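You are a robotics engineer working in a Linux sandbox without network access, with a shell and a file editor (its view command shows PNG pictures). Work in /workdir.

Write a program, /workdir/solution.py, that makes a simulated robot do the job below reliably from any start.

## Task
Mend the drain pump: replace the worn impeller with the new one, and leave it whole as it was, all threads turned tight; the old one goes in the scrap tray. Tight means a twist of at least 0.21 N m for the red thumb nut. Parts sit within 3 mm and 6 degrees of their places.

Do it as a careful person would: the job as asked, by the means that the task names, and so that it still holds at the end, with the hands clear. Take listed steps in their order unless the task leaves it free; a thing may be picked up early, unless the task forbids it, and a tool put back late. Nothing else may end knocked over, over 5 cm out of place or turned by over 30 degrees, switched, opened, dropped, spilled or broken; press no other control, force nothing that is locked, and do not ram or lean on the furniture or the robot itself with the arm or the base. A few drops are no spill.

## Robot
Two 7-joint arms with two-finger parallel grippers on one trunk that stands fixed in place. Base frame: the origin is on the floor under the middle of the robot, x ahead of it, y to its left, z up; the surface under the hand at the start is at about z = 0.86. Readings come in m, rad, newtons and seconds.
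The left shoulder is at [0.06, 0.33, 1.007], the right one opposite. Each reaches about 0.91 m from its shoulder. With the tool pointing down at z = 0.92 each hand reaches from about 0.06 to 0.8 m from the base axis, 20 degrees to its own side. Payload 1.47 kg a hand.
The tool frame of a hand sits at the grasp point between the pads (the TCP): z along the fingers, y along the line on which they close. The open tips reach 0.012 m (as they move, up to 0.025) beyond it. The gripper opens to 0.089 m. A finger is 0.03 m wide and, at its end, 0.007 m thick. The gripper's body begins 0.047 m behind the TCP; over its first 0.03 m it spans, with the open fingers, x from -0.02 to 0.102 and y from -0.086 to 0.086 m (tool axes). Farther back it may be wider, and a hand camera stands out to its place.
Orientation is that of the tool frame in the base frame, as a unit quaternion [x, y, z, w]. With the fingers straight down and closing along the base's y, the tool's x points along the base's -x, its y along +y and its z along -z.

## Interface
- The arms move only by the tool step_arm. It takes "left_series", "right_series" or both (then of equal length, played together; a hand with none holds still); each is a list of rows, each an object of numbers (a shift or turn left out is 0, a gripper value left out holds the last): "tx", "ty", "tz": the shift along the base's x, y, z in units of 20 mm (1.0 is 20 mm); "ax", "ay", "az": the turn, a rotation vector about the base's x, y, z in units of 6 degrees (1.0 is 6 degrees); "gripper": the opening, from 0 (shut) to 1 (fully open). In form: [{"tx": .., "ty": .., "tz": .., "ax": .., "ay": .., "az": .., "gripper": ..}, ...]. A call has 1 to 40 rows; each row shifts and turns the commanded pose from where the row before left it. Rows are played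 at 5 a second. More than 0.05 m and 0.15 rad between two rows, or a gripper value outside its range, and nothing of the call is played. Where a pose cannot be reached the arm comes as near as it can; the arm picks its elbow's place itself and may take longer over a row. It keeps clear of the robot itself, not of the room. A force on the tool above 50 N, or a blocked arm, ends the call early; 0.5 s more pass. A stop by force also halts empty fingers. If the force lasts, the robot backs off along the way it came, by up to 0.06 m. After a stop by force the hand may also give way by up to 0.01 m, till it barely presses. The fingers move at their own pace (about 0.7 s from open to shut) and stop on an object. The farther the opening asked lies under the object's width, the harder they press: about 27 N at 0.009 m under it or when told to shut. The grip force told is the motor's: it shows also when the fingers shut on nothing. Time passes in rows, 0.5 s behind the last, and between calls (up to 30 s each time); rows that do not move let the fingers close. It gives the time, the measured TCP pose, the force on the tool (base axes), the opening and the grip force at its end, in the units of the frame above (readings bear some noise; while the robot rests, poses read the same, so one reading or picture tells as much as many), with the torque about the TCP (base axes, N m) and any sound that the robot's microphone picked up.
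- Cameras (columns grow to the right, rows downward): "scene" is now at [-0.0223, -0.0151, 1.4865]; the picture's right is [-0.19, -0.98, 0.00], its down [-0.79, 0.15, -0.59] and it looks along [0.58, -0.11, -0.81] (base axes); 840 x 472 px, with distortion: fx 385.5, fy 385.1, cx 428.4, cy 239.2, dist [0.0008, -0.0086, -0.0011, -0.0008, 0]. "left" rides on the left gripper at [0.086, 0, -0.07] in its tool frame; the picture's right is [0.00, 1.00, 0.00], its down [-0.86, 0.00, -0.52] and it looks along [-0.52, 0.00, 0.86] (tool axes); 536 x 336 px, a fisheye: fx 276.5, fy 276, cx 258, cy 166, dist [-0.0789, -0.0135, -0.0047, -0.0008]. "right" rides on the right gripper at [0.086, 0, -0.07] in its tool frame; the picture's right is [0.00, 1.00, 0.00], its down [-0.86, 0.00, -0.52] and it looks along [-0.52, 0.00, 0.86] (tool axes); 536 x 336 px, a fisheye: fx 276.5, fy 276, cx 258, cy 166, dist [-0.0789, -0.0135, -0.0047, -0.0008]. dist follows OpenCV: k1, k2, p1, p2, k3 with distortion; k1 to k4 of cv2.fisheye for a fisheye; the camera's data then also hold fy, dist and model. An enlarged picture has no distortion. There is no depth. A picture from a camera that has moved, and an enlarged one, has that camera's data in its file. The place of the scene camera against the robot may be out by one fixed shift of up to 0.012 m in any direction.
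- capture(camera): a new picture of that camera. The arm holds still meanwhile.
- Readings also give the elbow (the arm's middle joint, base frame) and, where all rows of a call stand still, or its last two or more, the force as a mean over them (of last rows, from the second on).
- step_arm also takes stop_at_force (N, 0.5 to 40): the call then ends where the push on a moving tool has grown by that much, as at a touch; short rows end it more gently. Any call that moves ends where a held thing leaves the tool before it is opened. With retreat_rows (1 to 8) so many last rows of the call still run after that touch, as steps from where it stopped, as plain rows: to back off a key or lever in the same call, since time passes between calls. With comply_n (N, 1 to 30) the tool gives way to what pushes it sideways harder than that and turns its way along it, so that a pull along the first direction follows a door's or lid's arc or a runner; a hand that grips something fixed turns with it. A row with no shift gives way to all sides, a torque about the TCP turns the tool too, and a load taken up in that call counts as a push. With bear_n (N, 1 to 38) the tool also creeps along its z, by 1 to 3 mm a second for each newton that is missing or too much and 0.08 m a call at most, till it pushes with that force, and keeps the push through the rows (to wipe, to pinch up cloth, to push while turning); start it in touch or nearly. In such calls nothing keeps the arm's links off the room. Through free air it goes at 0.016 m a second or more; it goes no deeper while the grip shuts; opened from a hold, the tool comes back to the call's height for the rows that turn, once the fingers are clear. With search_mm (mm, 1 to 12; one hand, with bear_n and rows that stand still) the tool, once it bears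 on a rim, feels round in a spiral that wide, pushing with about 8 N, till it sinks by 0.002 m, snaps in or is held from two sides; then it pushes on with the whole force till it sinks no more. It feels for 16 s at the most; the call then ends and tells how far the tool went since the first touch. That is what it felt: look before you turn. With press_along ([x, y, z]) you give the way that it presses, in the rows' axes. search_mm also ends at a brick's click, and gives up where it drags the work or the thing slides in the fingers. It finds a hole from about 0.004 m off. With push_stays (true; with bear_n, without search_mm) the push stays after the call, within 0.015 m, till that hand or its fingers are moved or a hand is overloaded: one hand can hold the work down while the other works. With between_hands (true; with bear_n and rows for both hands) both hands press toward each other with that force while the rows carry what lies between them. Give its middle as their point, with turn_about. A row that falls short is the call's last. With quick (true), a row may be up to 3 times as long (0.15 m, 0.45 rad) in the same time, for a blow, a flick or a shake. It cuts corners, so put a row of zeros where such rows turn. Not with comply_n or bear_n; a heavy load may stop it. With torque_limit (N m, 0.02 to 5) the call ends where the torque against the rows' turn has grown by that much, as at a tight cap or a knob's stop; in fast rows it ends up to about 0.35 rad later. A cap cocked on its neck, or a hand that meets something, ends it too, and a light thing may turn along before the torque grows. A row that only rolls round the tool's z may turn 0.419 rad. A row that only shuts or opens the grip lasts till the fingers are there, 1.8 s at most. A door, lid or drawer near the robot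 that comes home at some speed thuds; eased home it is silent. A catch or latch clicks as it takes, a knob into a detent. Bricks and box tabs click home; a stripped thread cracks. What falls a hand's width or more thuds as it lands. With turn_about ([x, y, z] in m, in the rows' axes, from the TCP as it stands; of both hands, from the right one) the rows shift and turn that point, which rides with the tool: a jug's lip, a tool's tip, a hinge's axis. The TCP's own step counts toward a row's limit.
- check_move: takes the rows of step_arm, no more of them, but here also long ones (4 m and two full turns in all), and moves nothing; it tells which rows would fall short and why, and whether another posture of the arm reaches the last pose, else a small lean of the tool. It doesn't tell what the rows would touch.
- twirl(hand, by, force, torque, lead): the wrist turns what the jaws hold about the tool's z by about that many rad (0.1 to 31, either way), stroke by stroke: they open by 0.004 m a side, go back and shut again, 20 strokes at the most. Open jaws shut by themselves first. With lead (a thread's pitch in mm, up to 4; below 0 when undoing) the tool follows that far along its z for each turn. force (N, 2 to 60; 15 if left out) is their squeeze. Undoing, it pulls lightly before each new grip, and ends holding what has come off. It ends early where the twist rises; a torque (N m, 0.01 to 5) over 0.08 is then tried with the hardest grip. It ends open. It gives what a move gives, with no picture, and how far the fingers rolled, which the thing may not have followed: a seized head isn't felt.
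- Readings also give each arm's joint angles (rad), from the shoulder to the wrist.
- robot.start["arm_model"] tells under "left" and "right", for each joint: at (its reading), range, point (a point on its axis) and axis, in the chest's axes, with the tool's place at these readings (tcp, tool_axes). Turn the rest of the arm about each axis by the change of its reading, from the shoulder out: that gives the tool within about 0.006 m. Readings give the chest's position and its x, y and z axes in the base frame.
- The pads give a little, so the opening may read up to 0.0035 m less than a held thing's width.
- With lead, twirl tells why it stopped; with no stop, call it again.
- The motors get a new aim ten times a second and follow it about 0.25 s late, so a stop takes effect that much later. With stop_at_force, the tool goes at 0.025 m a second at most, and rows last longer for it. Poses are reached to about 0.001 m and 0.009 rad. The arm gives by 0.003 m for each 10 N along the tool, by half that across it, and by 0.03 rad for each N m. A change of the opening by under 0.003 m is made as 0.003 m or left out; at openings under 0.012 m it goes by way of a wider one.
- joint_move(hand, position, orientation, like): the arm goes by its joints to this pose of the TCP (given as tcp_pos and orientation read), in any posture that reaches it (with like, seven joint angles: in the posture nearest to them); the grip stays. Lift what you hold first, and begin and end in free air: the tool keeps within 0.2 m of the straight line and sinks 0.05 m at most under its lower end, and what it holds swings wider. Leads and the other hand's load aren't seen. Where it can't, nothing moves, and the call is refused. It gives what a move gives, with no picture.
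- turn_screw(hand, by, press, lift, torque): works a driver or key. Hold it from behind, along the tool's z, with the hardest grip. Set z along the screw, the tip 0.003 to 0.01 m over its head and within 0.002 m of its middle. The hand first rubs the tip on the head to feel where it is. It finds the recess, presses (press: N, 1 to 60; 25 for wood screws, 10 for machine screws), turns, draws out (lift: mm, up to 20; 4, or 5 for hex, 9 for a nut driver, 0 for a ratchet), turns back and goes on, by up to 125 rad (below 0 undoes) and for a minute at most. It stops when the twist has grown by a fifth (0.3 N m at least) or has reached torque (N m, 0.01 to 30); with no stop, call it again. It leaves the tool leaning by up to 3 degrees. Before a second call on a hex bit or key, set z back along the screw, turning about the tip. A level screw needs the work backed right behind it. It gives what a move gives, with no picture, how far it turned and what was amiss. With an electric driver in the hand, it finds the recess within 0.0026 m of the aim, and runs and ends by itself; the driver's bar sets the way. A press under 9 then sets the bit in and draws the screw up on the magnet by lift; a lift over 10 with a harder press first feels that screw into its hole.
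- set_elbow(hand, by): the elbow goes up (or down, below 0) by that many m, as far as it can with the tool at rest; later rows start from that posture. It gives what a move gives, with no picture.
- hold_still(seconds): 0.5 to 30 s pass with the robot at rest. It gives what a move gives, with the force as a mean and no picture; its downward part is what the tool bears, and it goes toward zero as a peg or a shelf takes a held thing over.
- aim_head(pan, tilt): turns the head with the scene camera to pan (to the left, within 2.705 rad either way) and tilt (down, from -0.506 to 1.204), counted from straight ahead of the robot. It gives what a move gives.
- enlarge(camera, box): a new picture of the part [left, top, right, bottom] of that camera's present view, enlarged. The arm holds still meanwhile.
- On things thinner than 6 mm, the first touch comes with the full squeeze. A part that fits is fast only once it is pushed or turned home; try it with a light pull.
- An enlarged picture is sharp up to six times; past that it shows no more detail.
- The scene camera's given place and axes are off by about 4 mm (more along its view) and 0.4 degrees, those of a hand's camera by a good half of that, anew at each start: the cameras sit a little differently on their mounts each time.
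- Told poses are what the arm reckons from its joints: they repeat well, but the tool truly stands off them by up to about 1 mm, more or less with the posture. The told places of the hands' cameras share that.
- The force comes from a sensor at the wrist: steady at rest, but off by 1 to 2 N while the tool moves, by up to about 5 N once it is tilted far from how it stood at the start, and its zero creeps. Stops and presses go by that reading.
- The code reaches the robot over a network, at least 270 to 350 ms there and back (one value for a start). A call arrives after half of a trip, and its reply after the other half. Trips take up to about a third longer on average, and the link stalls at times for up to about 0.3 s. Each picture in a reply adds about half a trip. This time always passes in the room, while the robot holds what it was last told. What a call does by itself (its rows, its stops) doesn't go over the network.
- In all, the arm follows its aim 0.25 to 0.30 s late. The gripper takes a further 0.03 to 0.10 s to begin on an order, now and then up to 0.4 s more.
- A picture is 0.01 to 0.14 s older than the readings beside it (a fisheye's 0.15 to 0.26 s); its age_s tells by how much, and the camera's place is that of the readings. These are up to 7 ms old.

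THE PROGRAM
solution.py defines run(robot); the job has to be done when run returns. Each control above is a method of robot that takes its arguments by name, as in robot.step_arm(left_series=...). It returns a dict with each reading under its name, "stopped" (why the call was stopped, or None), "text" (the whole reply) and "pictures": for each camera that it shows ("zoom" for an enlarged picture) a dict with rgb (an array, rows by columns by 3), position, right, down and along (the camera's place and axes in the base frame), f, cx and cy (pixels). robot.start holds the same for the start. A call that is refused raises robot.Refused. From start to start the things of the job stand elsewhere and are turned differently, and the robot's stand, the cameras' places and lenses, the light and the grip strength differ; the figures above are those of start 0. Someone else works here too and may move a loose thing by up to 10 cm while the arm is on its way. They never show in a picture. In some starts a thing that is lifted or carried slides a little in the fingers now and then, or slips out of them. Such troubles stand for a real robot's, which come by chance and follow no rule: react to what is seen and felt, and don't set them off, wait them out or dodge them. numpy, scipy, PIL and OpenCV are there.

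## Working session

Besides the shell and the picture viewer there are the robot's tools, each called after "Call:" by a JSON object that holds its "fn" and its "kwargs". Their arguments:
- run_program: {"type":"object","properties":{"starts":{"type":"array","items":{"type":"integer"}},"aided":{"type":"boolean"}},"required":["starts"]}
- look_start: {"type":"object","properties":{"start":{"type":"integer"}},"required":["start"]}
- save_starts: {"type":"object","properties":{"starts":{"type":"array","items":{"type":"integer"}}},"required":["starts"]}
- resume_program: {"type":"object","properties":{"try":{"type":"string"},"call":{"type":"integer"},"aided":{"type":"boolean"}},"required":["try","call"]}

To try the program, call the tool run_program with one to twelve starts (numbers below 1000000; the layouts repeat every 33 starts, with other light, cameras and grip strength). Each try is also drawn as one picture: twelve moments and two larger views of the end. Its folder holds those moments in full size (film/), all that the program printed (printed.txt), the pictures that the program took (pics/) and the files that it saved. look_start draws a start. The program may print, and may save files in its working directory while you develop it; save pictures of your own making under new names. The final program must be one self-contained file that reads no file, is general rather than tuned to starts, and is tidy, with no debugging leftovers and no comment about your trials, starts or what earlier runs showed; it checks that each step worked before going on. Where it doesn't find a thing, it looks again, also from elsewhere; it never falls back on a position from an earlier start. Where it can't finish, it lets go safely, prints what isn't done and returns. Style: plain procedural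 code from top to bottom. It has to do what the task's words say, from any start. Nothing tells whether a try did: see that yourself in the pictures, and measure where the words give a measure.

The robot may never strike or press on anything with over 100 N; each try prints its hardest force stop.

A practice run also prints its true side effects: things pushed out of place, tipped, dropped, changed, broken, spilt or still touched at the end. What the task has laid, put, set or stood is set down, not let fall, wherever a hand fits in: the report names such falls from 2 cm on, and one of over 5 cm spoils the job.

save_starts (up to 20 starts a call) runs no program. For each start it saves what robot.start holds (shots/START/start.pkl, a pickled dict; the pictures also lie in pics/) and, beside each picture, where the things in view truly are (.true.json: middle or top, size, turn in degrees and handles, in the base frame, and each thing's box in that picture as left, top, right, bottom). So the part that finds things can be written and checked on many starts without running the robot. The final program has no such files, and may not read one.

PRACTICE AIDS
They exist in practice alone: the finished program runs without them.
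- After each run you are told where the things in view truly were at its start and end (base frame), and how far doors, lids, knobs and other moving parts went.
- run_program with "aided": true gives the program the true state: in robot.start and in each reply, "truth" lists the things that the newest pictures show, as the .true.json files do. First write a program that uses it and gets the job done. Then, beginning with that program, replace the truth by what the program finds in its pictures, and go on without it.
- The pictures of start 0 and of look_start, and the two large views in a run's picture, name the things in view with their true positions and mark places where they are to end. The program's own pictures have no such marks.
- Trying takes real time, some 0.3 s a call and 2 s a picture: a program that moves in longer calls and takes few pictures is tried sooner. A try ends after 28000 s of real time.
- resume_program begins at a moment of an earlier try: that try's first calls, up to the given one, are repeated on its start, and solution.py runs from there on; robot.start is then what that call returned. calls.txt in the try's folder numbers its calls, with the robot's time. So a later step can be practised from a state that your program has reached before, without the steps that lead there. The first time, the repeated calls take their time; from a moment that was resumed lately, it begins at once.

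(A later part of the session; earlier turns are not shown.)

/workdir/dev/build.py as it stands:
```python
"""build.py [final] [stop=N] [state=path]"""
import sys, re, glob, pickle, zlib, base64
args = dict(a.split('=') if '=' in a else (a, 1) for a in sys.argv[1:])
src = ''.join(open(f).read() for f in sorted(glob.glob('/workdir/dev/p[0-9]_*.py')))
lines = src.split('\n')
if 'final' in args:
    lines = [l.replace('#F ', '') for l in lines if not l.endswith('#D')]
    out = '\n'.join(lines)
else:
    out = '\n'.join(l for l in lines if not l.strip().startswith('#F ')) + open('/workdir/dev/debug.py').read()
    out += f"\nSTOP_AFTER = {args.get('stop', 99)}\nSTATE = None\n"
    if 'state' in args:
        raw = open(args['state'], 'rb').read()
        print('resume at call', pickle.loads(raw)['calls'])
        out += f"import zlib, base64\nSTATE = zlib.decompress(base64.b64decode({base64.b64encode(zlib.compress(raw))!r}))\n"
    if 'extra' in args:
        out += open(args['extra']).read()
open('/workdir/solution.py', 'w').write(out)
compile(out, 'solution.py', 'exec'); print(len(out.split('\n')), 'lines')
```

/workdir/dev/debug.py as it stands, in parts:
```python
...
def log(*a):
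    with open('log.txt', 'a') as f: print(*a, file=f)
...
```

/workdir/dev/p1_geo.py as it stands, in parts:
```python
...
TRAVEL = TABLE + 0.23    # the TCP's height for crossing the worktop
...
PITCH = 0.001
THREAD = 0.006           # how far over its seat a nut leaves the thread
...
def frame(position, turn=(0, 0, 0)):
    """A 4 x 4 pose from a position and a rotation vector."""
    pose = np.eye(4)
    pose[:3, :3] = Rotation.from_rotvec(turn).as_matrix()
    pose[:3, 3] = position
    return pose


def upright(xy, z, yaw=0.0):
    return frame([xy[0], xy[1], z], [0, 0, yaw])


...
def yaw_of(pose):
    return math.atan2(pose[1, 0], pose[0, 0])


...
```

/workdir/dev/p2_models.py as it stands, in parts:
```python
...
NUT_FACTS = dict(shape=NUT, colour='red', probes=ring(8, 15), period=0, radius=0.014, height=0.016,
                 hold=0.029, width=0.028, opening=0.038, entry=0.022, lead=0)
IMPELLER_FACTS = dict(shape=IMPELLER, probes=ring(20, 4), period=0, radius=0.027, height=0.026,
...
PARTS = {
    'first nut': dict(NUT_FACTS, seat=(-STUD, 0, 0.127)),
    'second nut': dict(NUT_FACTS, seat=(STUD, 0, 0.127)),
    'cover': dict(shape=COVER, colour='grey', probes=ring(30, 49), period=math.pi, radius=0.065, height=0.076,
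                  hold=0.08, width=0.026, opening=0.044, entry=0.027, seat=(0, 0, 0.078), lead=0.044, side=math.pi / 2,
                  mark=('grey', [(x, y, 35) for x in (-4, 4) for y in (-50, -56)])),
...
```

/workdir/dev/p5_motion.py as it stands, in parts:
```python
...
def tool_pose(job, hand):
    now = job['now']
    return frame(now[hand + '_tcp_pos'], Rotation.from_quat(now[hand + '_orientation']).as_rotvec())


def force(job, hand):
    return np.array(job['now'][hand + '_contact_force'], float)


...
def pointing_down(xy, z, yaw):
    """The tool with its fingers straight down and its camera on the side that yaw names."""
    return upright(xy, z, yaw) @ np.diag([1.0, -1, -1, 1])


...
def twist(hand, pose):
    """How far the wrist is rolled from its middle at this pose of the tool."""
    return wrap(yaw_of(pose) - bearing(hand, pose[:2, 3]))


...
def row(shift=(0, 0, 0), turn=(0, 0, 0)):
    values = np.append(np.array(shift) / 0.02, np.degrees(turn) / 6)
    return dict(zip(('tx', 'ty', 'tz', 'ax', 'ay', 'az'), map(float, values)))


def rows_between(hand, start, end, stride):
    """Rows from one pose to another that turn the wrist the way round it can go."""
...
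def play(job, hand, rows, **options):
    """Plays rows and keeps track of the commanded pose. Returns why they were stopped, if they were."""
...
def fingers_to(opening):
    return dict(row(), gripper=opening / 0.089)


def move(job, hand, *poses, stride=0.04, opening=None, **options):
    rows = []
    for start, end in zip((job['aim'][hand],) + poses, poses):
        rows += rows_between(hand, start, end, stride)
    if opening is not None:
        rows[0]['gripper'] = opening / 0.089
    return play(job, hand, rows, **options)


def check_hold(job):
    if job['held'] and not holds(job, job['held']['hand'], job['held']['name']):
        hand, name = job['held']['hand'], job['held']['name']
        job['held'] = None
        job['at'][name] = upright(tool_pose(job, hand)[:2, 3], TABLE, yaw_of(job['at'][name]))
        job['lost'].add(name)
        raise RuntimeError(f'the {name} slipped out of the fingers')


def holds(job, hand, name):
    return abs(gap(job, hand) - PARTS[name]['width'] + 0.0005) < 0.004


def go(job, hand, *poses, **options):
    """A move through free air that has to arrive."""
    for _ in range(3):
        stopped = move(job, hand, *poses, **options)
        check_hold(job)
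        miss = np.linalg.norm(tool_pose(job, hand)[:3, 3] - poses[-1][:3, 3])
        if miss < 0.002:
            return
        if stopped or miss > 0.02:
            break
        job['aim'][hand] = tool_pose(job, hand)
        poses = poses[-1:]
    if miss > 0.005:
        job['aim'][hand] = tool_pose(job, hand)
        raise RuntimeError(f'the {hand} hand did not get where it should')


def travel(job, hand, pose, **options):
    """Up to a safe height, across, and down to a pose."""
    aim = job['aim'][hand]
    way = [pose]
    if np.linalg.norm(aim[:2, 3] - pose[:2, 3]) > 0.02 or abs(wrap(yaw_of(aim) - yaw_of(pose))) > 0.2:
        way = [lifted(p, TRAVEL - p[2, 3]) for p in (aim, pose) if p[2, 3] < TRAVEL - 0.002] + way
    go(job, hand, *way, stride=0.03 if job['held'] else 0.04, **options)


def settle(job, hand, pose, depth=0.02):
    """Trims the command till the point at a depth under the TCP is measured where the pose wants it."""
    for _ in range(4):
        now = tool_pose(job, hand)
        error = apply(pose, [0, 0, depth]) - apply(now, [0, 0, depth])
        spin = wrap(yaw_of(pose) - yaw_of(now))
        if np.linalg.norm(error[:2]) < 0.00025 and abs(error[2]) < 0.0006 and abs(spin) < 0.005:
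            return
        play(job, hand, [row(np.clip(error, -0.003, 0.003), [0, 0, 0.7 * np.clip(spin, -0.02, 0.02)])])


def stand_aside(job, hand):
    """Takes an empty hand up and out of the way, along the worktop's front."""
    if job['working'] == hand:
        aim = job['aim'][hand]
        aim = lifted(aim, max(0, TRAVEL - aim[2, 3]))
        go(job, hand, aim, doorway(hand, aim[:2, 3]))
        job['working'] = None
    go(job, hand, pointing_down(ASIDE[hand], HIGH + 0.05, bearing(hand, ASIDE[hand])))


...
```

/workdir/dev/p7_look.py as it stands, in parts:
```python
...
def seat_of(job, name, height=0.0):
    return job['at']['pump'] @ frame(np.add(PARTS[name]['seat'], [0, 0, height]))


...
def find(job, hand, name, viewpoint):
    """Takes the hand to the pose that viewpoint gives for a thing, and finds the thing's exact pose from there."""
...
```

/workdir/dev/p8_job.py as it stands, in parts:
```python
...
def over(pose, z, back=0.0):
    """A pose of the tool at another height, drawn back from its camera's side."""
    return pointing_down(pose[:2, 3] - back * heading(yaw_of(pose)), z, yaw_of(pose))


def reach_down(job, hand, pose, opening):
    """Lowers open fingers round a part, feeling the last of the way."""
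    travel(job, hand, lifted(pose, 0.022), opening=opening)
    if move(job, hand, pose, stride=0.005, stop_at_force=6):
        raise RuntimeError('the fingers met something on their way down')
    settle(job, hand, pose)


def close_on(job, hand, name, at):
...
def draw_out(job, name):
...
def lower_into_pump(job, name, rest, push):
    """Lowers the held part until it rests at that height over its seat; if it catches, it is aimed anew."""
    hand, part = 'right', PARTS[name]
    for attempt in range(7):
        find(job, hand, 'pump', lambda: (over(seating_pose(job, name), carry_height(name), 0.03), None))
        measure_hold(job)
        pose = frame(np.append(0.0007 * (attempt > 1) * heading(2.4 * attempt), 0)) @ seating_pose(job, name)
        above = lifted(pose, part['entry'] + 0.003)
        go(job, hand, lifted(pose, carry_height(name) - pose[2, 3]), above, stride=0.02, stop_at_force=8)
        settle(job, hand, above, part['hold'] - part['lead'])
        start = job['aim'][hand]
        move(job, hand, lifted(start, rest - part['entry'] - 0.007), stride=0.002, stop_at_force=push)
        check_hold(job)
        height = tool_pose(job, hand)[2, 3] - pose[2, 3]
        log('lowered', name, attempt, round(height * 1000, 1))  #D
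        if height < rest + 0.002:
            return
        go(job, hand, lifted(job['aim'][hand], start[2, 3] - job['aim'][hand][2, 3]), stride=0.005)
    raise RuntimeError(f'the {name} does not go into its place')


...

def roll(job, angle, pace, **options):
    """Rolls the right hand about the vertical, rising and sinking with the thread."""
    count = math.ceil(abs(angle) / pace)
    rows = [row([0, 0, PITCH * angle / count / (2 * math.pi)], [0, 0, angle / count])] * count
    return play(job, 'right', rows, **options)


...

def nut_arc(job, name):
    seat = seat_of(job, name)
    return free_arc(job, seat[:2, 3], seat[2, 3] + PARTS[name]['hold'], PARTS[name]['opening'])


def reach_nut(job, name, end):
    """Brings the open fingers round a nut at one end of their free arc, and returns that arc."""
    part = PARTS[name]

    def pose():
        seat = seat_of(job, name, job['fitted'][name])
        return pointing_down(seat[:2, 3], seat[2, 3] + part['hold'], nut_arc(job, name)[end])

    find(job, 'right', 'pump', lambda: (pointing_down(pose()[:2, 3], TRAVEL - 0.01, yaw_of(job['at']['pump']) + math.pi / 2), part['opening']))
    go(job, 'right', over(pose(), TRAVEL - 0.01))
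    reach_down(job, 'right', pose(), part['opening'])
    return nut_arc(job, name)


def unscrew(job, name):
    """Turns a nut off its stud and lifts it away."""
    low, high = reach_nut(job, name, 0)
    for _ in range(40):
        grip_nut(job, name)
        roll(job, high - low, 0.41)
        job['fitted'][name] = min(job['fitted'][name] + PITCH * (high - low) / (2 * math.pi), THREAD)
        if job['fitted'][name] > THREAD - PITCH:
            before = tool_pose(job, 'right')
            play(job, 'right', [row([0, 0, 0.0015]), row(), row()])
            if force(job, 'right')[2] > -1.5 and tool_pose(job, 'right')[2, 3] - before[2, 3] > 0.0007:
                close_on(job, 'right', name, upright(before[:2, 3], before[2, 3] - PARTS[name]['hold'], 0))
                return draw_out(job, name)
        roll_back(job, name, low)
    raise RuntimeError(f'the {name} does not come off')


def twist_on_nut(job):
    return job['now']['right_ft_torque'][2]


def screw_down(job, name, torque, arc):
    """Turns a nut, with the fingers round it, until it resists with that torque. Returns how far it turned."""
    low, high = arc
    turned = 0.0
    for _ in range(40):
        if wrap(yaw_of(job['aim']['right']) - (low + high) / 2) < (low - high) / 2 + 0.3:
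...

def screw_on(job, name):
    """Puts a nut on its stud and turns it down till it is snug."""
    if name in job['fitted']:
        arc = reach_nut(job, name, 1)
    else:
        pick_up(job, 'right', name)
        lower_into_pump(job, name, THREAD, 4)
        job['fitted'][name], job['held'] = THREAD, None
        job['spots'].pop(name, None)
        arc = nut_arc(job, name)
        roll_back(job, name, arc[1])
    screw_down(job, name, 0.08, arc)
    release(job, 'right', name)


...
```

```bash
cd /workdir && python - <<'E'
p='dev/p5_motion.py'; s=open(p).read()
a=s.index("def move(job"); b=s.index("def check_hold")
s=s[:a]+'''def allow_for_sag(job, hand):
    """Draws the commanded pose, as it is noted, toward the measured one: the next move makes up for the rest."""
    aim, now = job['aim'][hand], tool_pose(job, hand)
    miss = np.linalg.inv(aim) @ now
    job['aim'][hand] = aim @ frame(0.6 * miss[:3, 3], 0.5 * Rotation.from_matrix(miss[:3, :3]).as_rotvec())


def move(job, hand, *poses, stride=0.04, opening=None, **options):
    rows = []
    for start, end in zip((job['aim'][hand],) + poses, poses):
        rows += rows_between(hand, start, end, stride)
    if opening is not None:
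        rows[0]['gripper'] = opening / 0.089
    stopped = play(job, hand, rows, **options)
    allow_for_sag(job, hand)
    return stopped


'''+s[b:]
a=s.index("def go(job"); b=s.index("def travel")
s=s[:a]+'''def go(job, hand, *poses, **options):
    """A move through free air that has to arrive."""
    for _ in range(3):
        stopped = move(job, hand, *poses, **options)
        check_hold(job)
        miss = np.linalg.norm(tool_pose(job, hand)[:3, 3] - poses[-1][:3, 3])
        if stopped or not 0.003 < miss < 0.02:
            break
        poses = poses[-1:]
    if miss > 0.005:
        job['aim'][hand] = tool_pose(job, hand)
        raise RuntimeError(f'the {hand} hand did not get where it should')


'''+s[b:]
a=s.index("def settle"); b=s.index("def stand_aside")
s=s[:a]+'''def settle(job, hand, pose, tolerance=0.0006):
    """Trims the command till the tool is measured at the pose."""
    for _ in range(4):
        now = tool_pose(job, hand)
        if max(np.linalg.norm(pose[:2, 3] - now[:2, 3]), abs(pose[2, 3] - now[2, 3]) / 2) < tolerance:
            return
        move(job, hand, pose)


'''+s[b:]
open(p,'w').write(s)

p='dev/p2_models.py'; s=open(p).read()
s=s.replace(", lead=0)",")").replace("lead=0, ","").replace(" lead=0.044,","")
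open(p,'w').write(s)

p='dev/p8_job.py'; s=open(p).read()
s=s.replace("settle(job, hand, above, part['hold'] - part['lead'])","settle(job, hand, above, 0.0004)")
a=s.index("def roll(job"); b=s.index("def nut_arc")
s=s[:a]+'''def roll_rows(angle, pace, lead=0.0):
    """Rows that roll a hand about the vertical and rise by a lead for each turn."""
    count = max(1, math.ceil(abs(angle) / pace))
    return [row([0, 0, lead * angle / count / (2 * math.pi)], [0, 0, angle / count])] * count


def nut_pose(job, name, yaw):
    seat = seat_of(job, name, job['fitted'][name])
    return pointing_down(seat[:2, 3], seat[2, 3] + PARTS[name]['hold'], yaw)


def roll_back(job, name, yaw):
    """Opens the fingers round a nut and rolls them to a yaw for the next stroke."""
    aim, pose = job['aim']['right'], nut_pose(job, name, yaw)
    angle = twist('right', pose) - twist('right', aim)
    rolled = upright(aim[:2, 3], 0, angle) @ frame([*-aim[:2, 3], 0]) @ aim
    play(job, 'right', [fingers_to(PARTS[name]['opening'])] + roll_rows(angle, 0.41) + rows_between('right', rolled, pose, 0.01))
    allow_for_sag(job, 'right')
    settle(job, 'right', pose, 0.0008)


def stroke(job, name, rows, **options):
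    """Grips a nut and plays the rows. Returns how far the hand rolled and whether it was stopped."""
    start = twist('right', tool_pose(job, 'right'))
    stopped = play(job, 'right', [fingers_to(PARTS[name]['width'] - 0.011), row()] + rows, **options)
    if not holds(job, 'right', name):
        raise RuntimeError(f'the fingers missed the {name}')
    angle = twist('right', tool_pose(job, 'right')) - start
    job['fitted'][name] = float(np.clip(job['fitted'][name] + PITCH * angle / (2 * math.pi), 0, THREAD))
    return angle, stopped


'''+s[b:]
a=s.index("def reach_nut"); b=s.index("def screw_on")
s=s[:a]+'''def reach_nut(job, name, end):
    """Brings the open fingers round a nut at one end of their free arc, and returns that arc."""
    opening = PARTS[name]['opening']
    find(job, 'right', 'pump', lambda: (over(nut_pose(job, name, yaw_of(job['at']['pump']) + math.pi / 2), TRAVEL - 0.01), opening))
    arc = nut_arc(job, name)
    go(job, 'right', over(nut_pose(job, name, arc[end]), TRAVEL - 0.01))
    reach_down(job, 'right', nut_pose(job, name, arc[end]), opening)
    return arc


def comes_free(job):
    """Whether the gripped nut follows two light pulls."""
    start = tool_pose(job, 'right')[2, 3]
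    for _ in range(2):
        if force(job, 'right')[2] < -1.8:
            return False
        play(job, 'right', [row([0, 0, 0.0011]), row()])
    return force(job, 'right')[2] > -1.8 and tool_pose(job, 'right')[2, 3] > start + 0.001


def unscrew(job, name):
    """Turns a nut off its stud and lifts it away."""
    low, high = reach_nut(job, name, 0)
    for _ in range(math.ceil(12 * 2 * math.pi / (high - low))):
        stroke(job, name, roll_rows(high - low, 0.41, PITCH))
        if job['fitted'][name] > THREAD - 0.1 * PITCH and comes_free(job):
            pose = tool_pose(job, 'right')
            close_on(job, 'right', name, upright(pose[:2, 3], pose[2, 3] - PARTS[name]['hold'], 0))
            return draw_out(job, name)
        roll_back(job, name, low)
    raise RuntimeError(f'the {name} does not come off')


def twist_on_nut(job):
    return job['now']['right_ft_torque'][2]


def screw_down(job, name, torque, arc):
    """Turns a nut, with the fingers round it, until it resists with that torque. Returns how far it turned."""
    low, high = arc
    turned = 0.0
    for _ in range(math.ceil(12 * 2 * math.pi / (high - low))):
        zero = twist_on_nut(job)
        if job['fitted'][name] > 1.3 * PITCH:
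            angle, stopped = stroke(job, name, roll_rows(low - high, 0.41, PITCH))
        else:
            angle, stopped = stroke(job, name, roll_rows(low - high, 0.1), torque_limit=torque)
        turned -= angle
        play(job, 'right', [row(), row(), row()])
        log('screw', name, round(angle, 2), round(turned / 6.283, 2), twist_on_nut(job) - zero, stopped)  #D
        if stopped and twist_on_nut(job) - zero > 0.8 * torque:
            return turned
        roll_back(job, name, high)
    raise RuntimeError(f'the {name} does not get tight')


'''+s[b:]
open(p,'w').write(s)
E
python dev/build.py stop=5
```

```text
1352 lines
```

Call:
{"fn": "run_program", "kwargs": {"starts": [4,1,0,2,19,23,25,30], "aided": true}}

```text
start 4: the program ran to its end; ended at 355 s after 132 calls; force stops 0; side effects: none; picture: runs/019_start4/film.png
truly, at the start (base frame, m): drain pump motor middle [0.386, -0.179, 0.934], turned -77.0 degrees; new impeller middle [0.308, 0.022, 0.877], turned 84.0 degrees; pump cover middle [0.375, -0.181, 0.976], turned -77.0 degrees; red thumb nut middle [0.374, -0.127, 0.995], turned -77.0 degrees; red thumb nut middle [0.397, -0.231, 0.995], turned -77.0 degrees; drain scrap top [0.435, 0.06, 0.864], turned 90.0 degrees; scrap tray middle [0.435, 0.06, 0.866], turned 90.0 degrees; spares dish middle [0.308, 0.022, 0.866], turned 84.0 degrees; silver bangle middle [0.55, 0.09, 0.864], turned 90.0 degrees; button back middle [0.529, -0.021, 0.862], turned 90.0 degrees; button back middle [0.518, -0.066, 0.862], turned 90.0 degrees; folded glasses middle [0.55, 0.23, 0.881], turned -100.0 degrees; cloth button shell middle [0.588, -0.002, 0.862], turned 90.0 degrees; cloth button shell middle [0.572, -0.048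, 0.862], turned 90.0 degrees; button press ram middle [0.73, -0.12, 1.123], slid to -0.0 (shut 0.0, open 0.092); button back middle [0.547, -0.099, 0.862], turned 90.0 degrees
truly, at the end (base frame, m): drain pump motor middle [0.386, -0.179, 0.934], turned -78.0 degrees; new impeller middle [0.308, 0.022, 0.877], turned 84.0 degrees; lint strainer middle [0.451, -0.053, 0.883], turned -100.0 degrees; pump cover middle [0.311, 0.169, 0.898], turned -27.0 degrees; red thumb nut middle [0.26, -0.092, 0.868], turned 19.0 degrees; red thumb nut middle [0.66, -0.285, 0.868], turned -175.0 degrees; worn impeller middle [0.435, 0.06, 0.877], turned -129.0 degrees; drain scrap top [0.435, 0.06, 0.864], turned 90.0 degrees; pump leaflet middle [0.351, -0.558, 0.993], turned -88.0 degrees; ironing press dial middle [0.469, 0.56, 0.893], turned to 0.0 degrees (shut 0.0, open 150.0); measuring jug middle [0.58, -0.61, 0.932], turned -120.0 degrees
truly, parts that move: button press ram slides from 0 (shut) to 92 (open) mm: -0 at the start, -0 to -0 on the way, -0 at the end; ironing press dial turns from 0 (shut) to 150 (open) degrees: 0 at the start, 0 to 0 on the way, 0 at the end; bobbin winder power switch turns from 0 (shut) to 50 (open) degrees: -0 at the start, -0 to -0 on the way, -0 at the end; winder spindle turns from 0 (shut) to 360 (open) degrees: -0 at the start, -0 to -0 on the way, -0 at the end; ultrasonic cleaner start button slides from 0 (shut) to 3 (open) mm: -0 at the start, -0 to -0 on the way, -0 at the end

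start 1: the program ran to its end; ended at 323 s after 122 calls; force stops 0; side effects: drain cover is still touched; picture: runs/019_start1/film.png
truly, at the start (base frame, m): drain pump motor middle [0.385, -0.021, 0.934], turned -98.0 degrees; new impeller middle [0.402, 0.239, 0.877], turned 100.0 degrees; pump cover middle [0.374, -0.02, 0.976], turned -98.0 degrees; red thumb nut middle [0.392, 0.031, 0.995], turned -98.0 degrees; red thumb nut middle [0.378, -0.074, 0.995], turned -98.0 degrees; drain scrap top [0.535, 0.21, 0.864], turned 90.0 degrees; pump leaflet middle [0.439, -0.392, 0.993], turned -89.0 degrees; spares dish middle [0.402, 0.239, 0.866], turned 100.0 degrees; scrap tray middle [0.535, 0.21, 0.866], turned 90.0 degrees
truly, at the end (base frame, m): drain pump motor middle [0.384, -0.021, 0.934], turned -97.0 degrees; new impeller middle [0.402, 0.239, 0.877], turned 100.0 degrees; lint strainer middle [0.384, -0.021, 0.953], turned -97.0 degrees; pump cover middle [0.272, -0.511, 1.209], turned -130.0 degrees; red thumb nut middle [0.436, 0.131, 0.868], turned -13.0 degrees; red thumb nut middle [0.587, -0.084, 0.868], turned -16.0 degrees; worn impeller middle [0.384, -0.021, 0.943], turned -97.0 degrees; drain scrap top [0.535, 0.21, 0.864], turned 90.0 degrees; pump leaflet middle [0.439, -0.392, 0.993], turned -89.0 degrees
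take off the second nut: the second nut slipped out of the fingers
take off the cover: there is no free place for the cover
take off the cover: there is no free place for the cover
take off the cover: there is no free place for the cover
take off the cover: there is no free place for the cover
Not done: take off the cover; take off the strainer; put the worn impeller in the tray; fit the new impeller; put back the strainer; put back the cover; screw on the first nut; screw on the second nut; tighten the nuts

start 0: the program ran to its end; ended at 342 s after 133 calls; force stops 0; side effects: none; picture: runs/019_start0/film.png
truly, at the start (base frame, m): drain pump motor middle [0.362, -0.203, 0.934], turned -119.0 degrees; new impeller middle [0.326, 0.132, 0.877], turned 96.0 degrees; pump cover middle [0.352, -0.198, 0.976], turned -119.0 degrees; red thumb nut middle [0.387, -0.157, 0.995], turned -119.0 degrees; red thumb nut middle [0.336, -0.249, 0.995], turned -119.0 degrees; drain scrap top [0.439, -0.034, 0.864], turned 179.0 degrees; pump leaflet middle [0.345, -0.576, 0.993], turned -92.0 degrees; scrap tray middle [0.439, -0.034, 0.866], turned 179.0 degrees; spares dish middle [0.326, 0.132, 0.866], turned 96.0 degrees; button back middle [0.518, -0.016, 0.862], turned 90.0 degrees; measuring jug middle [0.58, -0.56, 0.932], turned -120.0 degrees; button back middle [0.529, 0.029, 0.862], turned 90.0 degrees; red thread spool middle [0.58, -0.33, 0.885], turned 90.0 degrees; button press ram middle [0.73, -0.07, 1.123], slid to -0.0 (shut 0.0, open 0.092); button back middle [0.526, -0.106, 0.862], turned 90.0 degrees; red thread spool middle [0.595, -0.375, 0.885], turned 90.0 degrees
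truly, at the end (base frame, m): drain pump motor middle [0.361, -0.203, 0.934], turned -119.0 degrees; new impeller middle [0.326, 0.132, 0.877], turned 96.0 degrees; lint strainer middle [0.477, 0.085, 0.883], turned -90.0 degrees; pump cover middle [0.514, -0.416, 0.898], turned -70.0 degrees; red thumb nut middle [0.282, -0.07, 0.868], turned -16.0 degrees; red thumb nut middle [0.316, -0.004, 0.868], turned -84.0 degrees; worn impeller middle [0.439, -0.034, 0.877], turned -136.0 degrees; drain scrap top [0.439, -0.034, 0.864], turned 179.0 degrees; pump leaflet middle [0.345, -0.576, 0.993], turned -92.0 degrees; ironing press dial middle [0.47, 0.61, 0.893], turned to 0.0 degrees (shut 0.0, open 150.0); measuring jug middle [0.58, -0.56, 0.932], turned -120.0 degrees
truly, parts that move: button press ram slides from 0 (shut) to 92 (open) mm: -0 at the start, -0 to -0 on the way, -0 at the end; ironing press dial turns from 0 (shut) to 150 (open) degrees: 0 at the start, 0 to 0 on the way, 0 at the end; bobbin winder power switch turns from 0 (shut) to 50 (open) degrees: -0 at the start, -0 to -0 on the way, -0 at the end

start 2: the program ran to its end; ended at 287 s after 96 calls; force stops 0; side effects: drain cover is still touched; picture: runs/019_start2/film.png
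truly, at the start (base frame, m): drain pump motor middle [0.546, -0.078, 0.934], turned -64.0 degrees; new impeller middle [0.448, 0.188, 0.877], turned 112.0 degrees; pump cover middle [0.536, -0.083, 0.976], turned -64.0 degrees; red thumb nut middle [0.522, -0.031, 0.995], turned -64.0 degrees; red thumb nut middle [0.57, -0.126, 0.995], turned -64.0 degrees; drain scrap top [0.585, 0.16, 0.864], turned 90.0 degrees; spares dish middle [0.448, 0.188, 0.866], turned 112.0 degrees; scrap tray middle [0.585, 0.16, 0.866], turned 90.0 degrees; pump leaflet middle [0.515, -0.49, 0.993], turned -89.0 degrees; button back middle [0.679, 0.079, 0.862], turned 90.0 degrees; button back middle [0.668, 0.034, 0.862], turned 90.0 degrees
truly, at the end (base frame, m): drain pump motor middle [0.546, -0.078, 0.934], turned -64.0 degrees; new impeller middle [0.448, 0.188, 0.877], turned 112.0 degrees; lint strainer middle [0.546, -0.078, 0.953], turned -64.0 degrees; pump cover middle [0.272, -0.513, 1.208], turned -131.0 degrees; red thumb nut middle [0.412, -0.155, 0.868], turned -31.0 degrees; red thumb nut middle [0.474, 0.059, 0.868], turned 37.0 degrees; worn impeller middle [0.546, -0.078, 0.943], turned -64.0 degrees; drain scrap top [0.585, 0.16, 0.864], turned 90.0 degrees; pump leaflet middle [0.515, -0.49, 0.993], turned -89.0 degrees
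take off the cover: there is no free place for the cover
take off the cover: there is no free place for the cover
take off the cover: there is no free place for the cover
take off the cover: there is no free place for the cover
Not done: take off the cover; take off the strainer; put the worn impeller in the tray; fit the new impeller; put back the strainer; put back the cover; screw on the first nut; screw on the second nut; tighten the nuts

start 19: the program ran to its end; ended at 426 s after 177 calls; force stops 0; side effects: none; picture: runs/019_start19/film.png
truly, at the start (base frame, m): drain pump motor middle [0.548, -0.065, 0.934], turned -84.0 degrees; new impeller middle [0.557, 0.281, 0.877], turned 99.0 degrees; pump cover middle [0.537, -0.066, 0.976], turned -84.0 degrees; red thumb nut middle [0.542, -0.013, 0.995], turned -84.0 degrees; red thumb nut middle [0.554, -0.118, 0.995], turned -84.0 degrees; drain scrap top [0.586, 0.12, 0.864], turned 82.0 degrees; spares dish middle [0.557, 0.281, 0.866], turned 99.0 degrees; scrap tray middle [0.586, 0.12, 0.866], turned 82.0 degrees; pump leaflet middle [0.501, -0.406, 0.993], turned -89.0 degrees
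truly, at the end (base frame, m): drain pump motor middle [0.548, -0.065, 0.934], turned -84.0 degrees; new impeller middle [0.557, 0.281, 0.877], turned 99.0 degrees; lint strainer middle [0.411, 0.139, 0.883], turned -82.0 degrees; pump cover middle [0.425, -0.118, 0.898], turned 22.0 degrees; red thumb nut middle [0.466, 0.066, 0.868], turned 8.0 degrees; red thumb nut middle [0.41, 0.01, 0.868], turned -94.0 degrees; worn impeller middle [0.585, 0.119, 0.877], turned 167.0 degrees; drain scrap top [0.586, 0.12, 0.864], turned 82.0 degrees; pump leaflet middle [0.501, -0.406, 0.993], turned -89.0 degrees

start 23: the program ran to its end; ended at 334 s after 128 calls; force stops 0; side effects: none; picture: runs/019_start23/film.png
truly, at the start (base frame, m): drain pump motor middle [0.347, -0.166, 0.934], turned -88.0 degrees; new impeller middle [0.354, 0.11, 0.877], turned 105.0 degrees; pump cover middle [0.336, -0.167, 0.976], turned -88.0 degrees; red thumb nut middle [0.345, -0.113, 0.995], turned -88.0 degrees; red thumb nut middle [0.349, -0.219, 0.995], turned -88.0 degrees; drain scrap top [0.489, -0.056, 0.864], turned -79.0 degrees; pump leaflet middle [0.391, -0.571, 0.993], turned -95.0 degrees; measuring jug middle [0.63, -0.56, 0.932], turned -120.0 degrees; softener bottle cap middle [0.77, -0.485, 1.03], turned -100.0 degrees; red thread spool middle [0.645, -0.375, 0.885], turned 90.0 degrees; red thread spool middle [0.63, -0.33, 0.885], turned 90.0 degrees; spares dish middle [0.354, 0.11, 0.866], turned 105.0 degrees; scrap tray middle [0.489, -0.056, 0.866], turned -79.0 degrees; softener bottle middle [0.77, -0.485, 0.949], turned -100.0 degrees; empty bobbin middle [0.64, -0.27, 0.866], turned 90.0 degrees
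truly, at the end (base frame, m): drain pump motor middle [0.346, -0.168, 0.934], turned -87.0 degrees; new impeller middle [0.354, 0.11, 0.877], turned 105.0 degrees; lint strainer middle [0.492, 0.084, 0.883], turned -92.0 degrees; pump cover middle [0.546, -0.295, 0.898], turned -76.0 degrees; red thumb nut middle [0.316, -0.013, 0.868], turned 10.0 degrees; red thumb nut middle [0.556, -0.164, 0.868], turned -3.0 degrees; worn impeller middle [0.489, -0.055, 0.877], turned -142.0 degrees; drain scrap top [0.489, -0.056, 0.864], turned -79.0 degrees; pump leaflet middle [0.391, -0.571, 0.993], turned -95.0 degrees; ironing press dial middle [0.519, 0.61, 0.893], turned to 0.0 degrees (shut 0.0, open 150.0)
truly, parts that move: ironing press dial turns from 0 (shut) to 150 (open) degrees: 0 at the start, 0 to 0 on the way, 0 at the end; bobbin winder power switch turns from 0 (shut) to 50 (open) degrees: -0 at the start, -0 to -0 on the way, -0 at the end

start 25: the program ran to its end; ended at 337 s after 129 calls; force stops 0; side effects: none; picture: runs/019_start25/film.png
truly, at the start (base frame, m): drain pump motor middle [0.321, -0.067, 0.934], turned -75.0 degrees; new impeller middle [0.295, 0.155, 0.877], turned 104.0 degrees; pump cover middle [0.311, -0.07, 0.976], turned -75.0 degrees; red thumb nut middle [0.307, -0.016, 0.995], turned -75.0 degrees; red thumb nut middle [0.335, -0.118, 0.995], turned -75.0 degrees; drain scrap top [0.435, 0.16, 0.864], turned 90.0 degrees; button back middle [0.526, -0.056, 0.862], turned 90.0 degrees; empty bobbin middle [0.59, -0.15, 0.866], turned 90.0 degrees; red thread spool middle [0.58, -0.28, 0.885], turned 90.0 degrees; button press ram middle [0.73, -0.02, 1.123], slid to -0.0 (shut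 0.0, open 0.092); empty bobbin middle [0.59, -0.185, 0.866], turned 90.0 degrees; spares dish middle [0.295, 0.155, 0.866], turned 104.0 degrees; empty bobbin middle [0.59, -0.22, 0.866], turned 90.0 degrees; scrap tray middle [0.435, 0.16, 0.866], turned 90.0 degrees; button back middle [0.547, 0.001, 0.862], turned 90.0 degrees; button back middle [0.518, 0.034, 0.862], turned 90.0 degrees
truly, at the end (base frame, m): drain pump motor middle [0.321, -0.067, 0.934], turned -75.0 degrees; new impeller middle [0.295, 0.155, 0.877], turned 104.0 degrees; lint strainer middle [0.323, -0.308, 0.883], turned -130.0 degrees; pump cover middle [0.458, -0.261, 0.898], turned -81.0 degrees; red thumb nut middle [0.349, -0.22, 0.868], turned -25.0 degrees; red thumb nut middle [0.276, -0.22, 0.868], turned -5.0 degrees; worn impeller middle [0.434, 0.16, 0.877], turned -123.0 degrees; drain scrap top [0.435, 0.16, 0.864], turned 90.0 degrees; ironing press dial middle [0.469, 0.66, 0.893], turned to 0.0 degrees (shut 0.0, open 150.0); measuring jug middle [0.58, -0.51, 0.932], turned -120.0 degrees
truly, parts that move: button press ram slides from 0 (shut) to 92 (open) mm: -0 at the start, -0 to -0 on the way, -0 at the end; ironing press dial turns from 0 (shut) to 150 (open) degrees: 0 at the start, 0 to 0 on the way, 0 at the end; bobbin winder power switch turns from 0 (shut) to 50 (open) degrees: -0 at the start, -0 to -0 on the way, -0 at the end; thread drawer slides from 0 (shut) to 504 (open) mm: 0 at the start, 0 to 0 on the way, 0 at the end

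start 30: the program ran to its end; ended at 393 s after 162 calls; force stops 0; side effects: none; picture: runs/019_start30/film.png
truly, at the start (base frame, m): drain pump motor middle [0.412, -0.24, 0.934], turned -45.0 degrees; new impeller middle [0.344, 0.1, 0.877], turned 100.0 degrees; pump cover middle [0.404, -0.248, 0.976], turned -45.0 degrees; red thumb nut middle [0.374, -0.202, 0.995], turned -45.0 degrees; red thumb nut middle [0.449, -0.278, 0.995], turned -45.0 degrees; drain scrap top [0.485, 0.06, 0.864], turned 90.0 degrees; scrap tray middle [0.485, 0.06, 0.866], turned 90.0 degrees; spares dish middle [0.344, 0.1, 0.866], turned 100.0 degrees; button back middle [0.568, -0.066, 0.862], turned 90.0 degrees; button back middle [0.579, -0.021, 0.862], turned 90.0 degrees; button back middle [0.597, -0.099, 0.862], turned 90.0 degrees; silver bangle middle [0.6, 0.09, 0.864], turned 90.0 degrees; cloth button shell middle [0.622, -0.048, 0.862], turned 90.0 degrees; button back middle [0.576, -0.156, 0.862], turned 90.0 degrees; cloth button shell middle [0.638, -0.002, 0.862], turned 90.0 degrees; button press ram middle [0.78, -0.12, 1.123], slid to -0.0 (shut 0.0, open 0.092)
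truly, at the end (base frame, m): drain pump motor middle [0.411, -0.24, 0.934], turned -46.0 degrees; new impeller middle [0.344, 0.1, 0.877], turned 100.0 degrees; lint strainer middle [0.315, 0.22, 0.883], turned -70.0 degrees; pump cover middle [0.388, -0.074, 0.898], turned -52.0 degrees; red thumb nut middle [0.307, -0.125, 0.868], turned 53.0 degrees; red thumb nut middle [0.492, -0.108, 0.868], turned -75.0 degrees; worn impeller middle [0.485, 0.06, 0.877], turned -132.0 degrees; drain scrap top [0.485, 0.06, 0.864], turned 90.0 degrees; pump leaflet middle [0.375, -0.577, 0.993], turned -91.0 degrees; ironing press dial middle [0.519, 0.56, 0.893], turned to 0.0 degrees (shut 0.0, open 150.0)
truly, parts that move: button press ram slides from 0 (shut) to 92 (open) mm: -0 at the start, -0 to -0 on the way, -0 at the end; ironing press dial turns from 0 (shut) to 150 (open) degrees: 0 at the start, 0 to 0 on the way, 0 at the end
```

```bash
cd /workdir; for s in 4 1 0 2 19 23 25 30; do echo "--- $s"; grep -E "=====|TROUBLE|set down" runs/019_start$s/log.txt | cut -c1-170; done; grep -B14 -A12 "slipped" runs/019_start1/log.txt | cut -c1-200
```

```text
--- 4
===== step 0 find the things calls=0 t=None wall=0
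===== step 1 take off the first nut calls=16 t=46.8 wall=72
set down first nut [ 0.2609 -0.0915  0.8606]
===== step 2 take off the second nut calls=49 t=152.9 wall=277
set down second nut [ 0.6608 -0.2844  0.8607]
===== step 3 take off the cover calls=86 t=260.0 wall=485
set down cover [0.3161 0.1797 0.8601]
===== step 4 take off the strainer calls=100 t=288.8 wall=523
set down strainer [ 0.4522 -0.0522  0.8612]
===== step 5 put the worn impeller in the tray calls=114 t=316.3 wall=559
set down worn impeller [0.4344 0.0607 0.8643]
===== end calls=132 t=354.6 wall=611
--- 1
===== step 0 find the things calls=0 t=None wall=0
===== step 1 take off the first nut calls=16 t=45.6 wall=82
set down first nut [0.4361 0.1324 0.8604]
===== step 2 take off the second nut calls=53 t=154.2 wall=290
!!!!! TROUBLE take off the second nut the second nut slipped out of the fingers ['remove:1202', 'unscrew:1144', 'draw_out:1024', 'go:565', 'check_hold:554']
set down second nut [ 0.5881 -0.0837  0.8608]
===== step 3 take off the cover calls=108 t=296.9 wall=560
!!!!! TROUBLE take off the cover there is no free place for the cover ['remove:1205', 'put_aside:1004', 'choose_spot:719']
!!!!! TROUBLE take off the cover there is no free place for the cover ['remove:1205', 'put_aside:1004', 'choose_spot:719']
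!!!!! TROUBLE take off the cover there is no free place for the cover ['remove:1205', 'put_aside:1004', 'choose_spot:719']
!!!!! TROUBLE take off the cover there is no free place for the cover ['remove:1205', 'put_aside:1004', 'choose_spot:719']
===== end calls=122 t=322.4 wall=595
--- 0
===== step 0 find the things calls=0 t=None wall=0
===== step 1 take off the first nut calls=16 t=42.7 wall=68
set down first nut [ 0.2837 -0.0683  0.863 ]
===== step 2 take off the second nut calls=49 t=145.5 wall=273
set down second nut [ 0.3159 -0.0039  0.8609]
===== step 3 take off the cover calls=86 t=247.7 wall=470
set down cover [ 0.5238 -0.4123  0.8602]
===== step 4 take off the strainer calls=100 t=276.2 wall=507
set down strainer [0.477  0.0847 0.8582]
===== step 5 put the worn impeller in the tray calls=115 t=304.8 wall=544
set down worn impeller [ 0.4391 -0.0347  0.8643]
===== end calls=133 t=342.2 wall=597
--- 2
===== step 0 find the things calls=0 t=None wall=0
===== step 1 take off the first nut calls=16 t=48.4 wall=76
set down first nut [ 0.4124 -0.1559  0.8612]
===== step 2 take off the second nut calls=49 t=158.5 wall=290
set down second nut [0.4759 0.06   0.8624]
===== step 3 take off the cover calls=82 t=261.8 wall=480
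!!!!! TROUBLE take off the cover there is no free place for the cover ['remove:1205', 'put_aside:1004', 'choose_spot:719']
!!!!! TROUBLE take off the cover there is no free place for the cover ['remove:1205', 'put_aside:1004', 'choose_spot:719']
!!!!! TROUBLE take off the cover there is no free place for the cover ['remove:1205', 'put_aside:1004', 'choose_spot:719']
!!!!! TROUBLE take off the cover there is no free place for the cover ['remove:1205', 'put_aside:1004', 'choose_spot:719']
===== end calls=96 t=287.3 wall=514
--- 19
===== step 0 find the things calls=0 t=None wall=0
===== step 1 take off the first nut calls=16 t=45.5 wall=74
set down first nut [0.4676 0.0677 0.8622]
===== step 2 take off the second nut calls=49 t=149.5 wall=275
set down second nut [0.412  0.0126 0.8631]
===== step 3 take off the cover calls=112 t=296.1 wall=553
set down cover [ 0.4205 -0.1081  0.8598]
===== step 4 take off the strainer calls=127 t=324.1 wall=590
set down strainer [0.4119 0.1402 0.8619]
===== step 5 put the worn impeller in the tray calls=141 t=350.7 wall=625
set down worn impeller [0.3804 0.0681 0.8599]
set down worn impeller [0.5851 0.1215 0.8642]
===== end calls=177 t=425.7 wall=720
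--- 23
===== step 0 find the things calls=0 t=None wall=0
===== step 1 take off the first nut calls=16 t=42.4 wall=72
set down first nut [ 0.3164 -0.012   0.8608]
===== step 2 take off the second nut calls=49 t=143.6 wall=274
set down second nut [ 0.556  -0.1642  0.8606]
===== step 3 take off the cover calls=82 t=244.7 wall=477
set down cover [ 0.5559 -0.2925  0.8593]
===== step 4 take off the strainer calls=96 t=270.8 wall=511
set down strainer [0.4921 0.0841 0.8597]
===== step 5 put the worn impeller in the tray calls=110 t=297.9 wall=548
set down worn impeller [ 0.4883 -0.0556  0.8638]
===== end calls=128 t=333.7 wall=597
--- 25
===== step 0 find the things calls=0 t=None wall=0
===== step 1 take off the first nut calls=16 t=47.6 wall=79
set down first nut [ 0.349  -0.22    0.8606]
===== step 2 take off the second nut calls=50 t=150.2 wall=282
set down second nut [ 0.276  -0.2202  0.8606]
===== step 3 take off the cover calls=83 t=247.7 wall=470
set down cover [ 0.4687 -0.2593  0.8601]
===== step 4 take off the strainer calls=97 t=273.4 wall=505
set down strainer [ 0.3242 -0.3076  0.8603]
===== step 5 put the worn impeller in the tray calls=111 t=299.6 wall=540
set down worn impeller [0.4344 0.1605 0.8642]
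===== end calls=129 t=337.1 wall=591
--- 30
===== step 0 find the things calls=0 t=None wall=0
===== step 1 take off the first nut calls=16 t=45.3 wall=68
set down first nut [ 0.3084 -0.1239  0.8628]
===== step 2 take off the second nut calls=49 t=146.6 wall=268
set down second nut [ 0.4922 -0.108   0.8608]
===== step 3 take off the cover calls=113 t=295.6 wall=559
set down cover [ 0.3962 -0.0679  0.8602]
===== step 4 take off the strainer calls=127 t=321.7 wall=595
set down strainer [0.3157 0.2203 0.8613]
===== step 5 put the worn impeller in the tray calls=142 t=351.1 wall=633
set down worn impeller [0.4847 0.0597 0.864 ]
===== end calls=162 t=393.0 wall=689
  [71] t=209 r n=12 p=[378.6, -73.6, 1021.2] yaw=171.2 e=[1.5, -1.4, 0.4] F=[1.8, -1.7, -0.1] T=[-0.07, -0.06, 0.0] g=27.2  
  [72] t=212 r n=12 p=[376.9, -72.8, 1021.2] yaw=-41.2 e=[-0.3, -0.3, 1.1] F=[-0.1, 0.3, -0.3] T=[-0.03, -0.03, 0.02] g=38.4  
  [73] t=216 r n=12 p=[378.5, -73.6, 1020.9] yaw=171.1 e=[1.5, -0.9, -0.5] F=[2.9, -0.1, -0.3] T=[-0.06, -0.04, -0.02] g=27.2  
  [74] t=220 r n=12 p=[377.1, -72.3, 1021.3] yaw=-41.2 e=[-0.1, 0.2, 0.6] F=[0.0, 0.1, 0.0] T=[0.0, -0.01, 0.01] g=38.4  
  [75] t=223 r n=12 p=[378.3, -73.6, 1021.9] yaw=170.8 e=[1.2, -1.2, 0.2] F=[2.1, -2.9, -0.4] T=[-0.04, -0.04, -0.01] g=27.2  
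  [76] t=226 r n=12 p=[377.3, -72.2, 1022.0] yaw=-41.2 e=[0.1, 0.3, 0.7] F=[-0.3, 0.3, -0.3] T=[-0.03, -0.06, 0.0] g=38.4  
  [77] t=230 r n=12 p=[378.3, -73.5, 1022.5] yaw=171.1 e=[1.1, -1.2, 0.2] F=[2.4, -3.0, -0.2] T=[-0.03, -0.05, -0.01] g=27.2  
  [78] t=234 r n=12 p=[377.1, -72.3, 1022.3] yaw=-41.1 e=[-0.1, 0.2, 0.4] F=[-0.3, 0.2, -0.2] T=[-0.01, -0.07, 0.02] g=38.4  
  [79] t=237 r n=12 p=[378.3, -73.5, 1023.4] yaw=171.4 e=[1.2, -1.1, 0.7] F=[2.0, -1.1, -0.2] T=[-0.04, -0.06, 0.0] g=27.5  
  [80] t=238 r n=2 p=[378.3, -73.3, 1024.5] yaw=171.3 e=[1.2, -0.9, 0.7] F=[2.5, -1.2, -0.8] T=[-0.04, -0.08, 0.01] g=27.5  
  [81] t=240 r n=2 p=[378.1, -73.3, 1024.9] yaw=171.3 e=[1.0, -0.9, -0.0] F=[2.8, -1.1, -1.6] T=[-0.05, -0.09, 0.02] g=27.5  
  [82] t=241 r n=2 p=[378.0, -73.1, 1025.2] yaw=171.3 e=[0.9, -0.7, 0.3] F=[2.8, -1.1, -1.3] T=[-0.06, -0.07, 0.02] g=27.5  
  [83] t=243 r n=9 p=[377.2, -73.0, 1040.8] yaw=171.1 e=[0.0, 0.0, 0.0] F=[-0.1, 0.1, -0.4] T=[-0.01, -0.03, 0.01] g=12.1 {'stop_at_force': 14} stopped in row 6 (right hand): the held thing left the t
  [84] t=245 r n=6 p=[377.1, -72.4, 1034.0] yaw=171.1 e=[-0.0, -0.0, 9.1] F=[-4.5, -3.0, 15.0] T=[-0.31, 0.11, 0.0] g=17.7  
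!!!!! TROUBLE take off the second nut the second nut slipped out of the fingers ['remove:1202', 'unscrew:1144', 'draw_out:1024', 'go:565', 'check_hold:554']
  [85] t=247 r n=2 p=[377.1, -72.5, 1034.0] yaw=171.1 e=[0.0, -0.1, 0.0] F=[-0.1, 0.3, -0.2] T=[-0.03, -0.03, 0.01] g=39.9  
  [86] t=250 r n=4 p=[377.0, -72.2, 1081.7] yaw=171.2 e=[-0.1, 0.2, -8.3] F=[-0.4, 0.1, 0.0] T=[-0.01, -0.05, 0.0] g=39.9 {'stop_at_force': 12} 
  [87] t=255 r n=24 p=[376.8, -72.1, 1076.0] yaw=-7.3 e=[-0.4, 0.4, -4.0] F=[-0.4, 0.3, -0.1] T=[-0.04, -0.07, 0.01] g=36.7  
  [88] t=256 r n=1 p=[377.3, -73.1, 1077.9] yaw=-7.3 e=[0.1, -0.6, -2.1] F=[-0.2, 0.4, -0.3] T=[-0.03, -0.03, 0.01] g=36.7  
  <14> glance pump share=0.88 at=[383.9, -20.0, 860.1] yaw=-97.0 tilt=0.1 err=[-0.0, 0.9, 0.1] dyaw=0.0 truetilt=0
  [90] t=259 r n=5 p=[377.8, -71.8, 1080.3] yaw=-41.5 e=[0.3, 0.8, 0.3] F=[-0.1, 0.5, -0.2] T=[-0.05, -0.01, 0.0] g=36.7  
  [91] t=260 r n=1 p=[377.4, -72.4, 1044.4] yaw=-41.0 e=[-0.1, 0.2, 0.4] F=[0.2, 0.5, -0.2] T=[-0.06, 0.01, 0.02] g=36.7  
  [92] t=262 r n=5 p=[377.1, -72.3, 1021.4] yaw=-40.9 e=[-0.4, 0.3, -0.6] F=[0.1, 0.2, -0.3] T=[-0.02, 0.0, 0.01] g=36.7 {'stop_at_force': 6} 
  [93] t=266 r n=12 p=[378.1, -73.1, 1023.3] yaw=171.1 e=[0.8, -0.7, 1.1] F=[3.0, -1.5, -0.7] T=[-0.05, -0.12, 0.02] g=27.5  
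  [94] t=267 r n=2 p=[377.6, -73.1, 1023.8] yaw=171.1 e=[0.3, -0.7, 0.5] F=[2.6, -1.7, -1.2] T=[-0.05, -0.08, 0.01] g=27.5  
  [95] t=268 r n=2 p=[377.7, -73.0, 1024.1] yaw=171.1 e=[0.4, -0.6, -0.3] F=[1.0, -2.4, -1.3] T=[-0.07, -0.05, 0.02] g=27.5  
  [96] t=272 r n=12 p=[377.3, -72.5, 1022.8] yaw=-41.4 e=[-0.2, 0.1, 0.8] F=[-0.1, 0.1, -0.3] T=[0.0, -0.03, 0.01] g=37.6  
```

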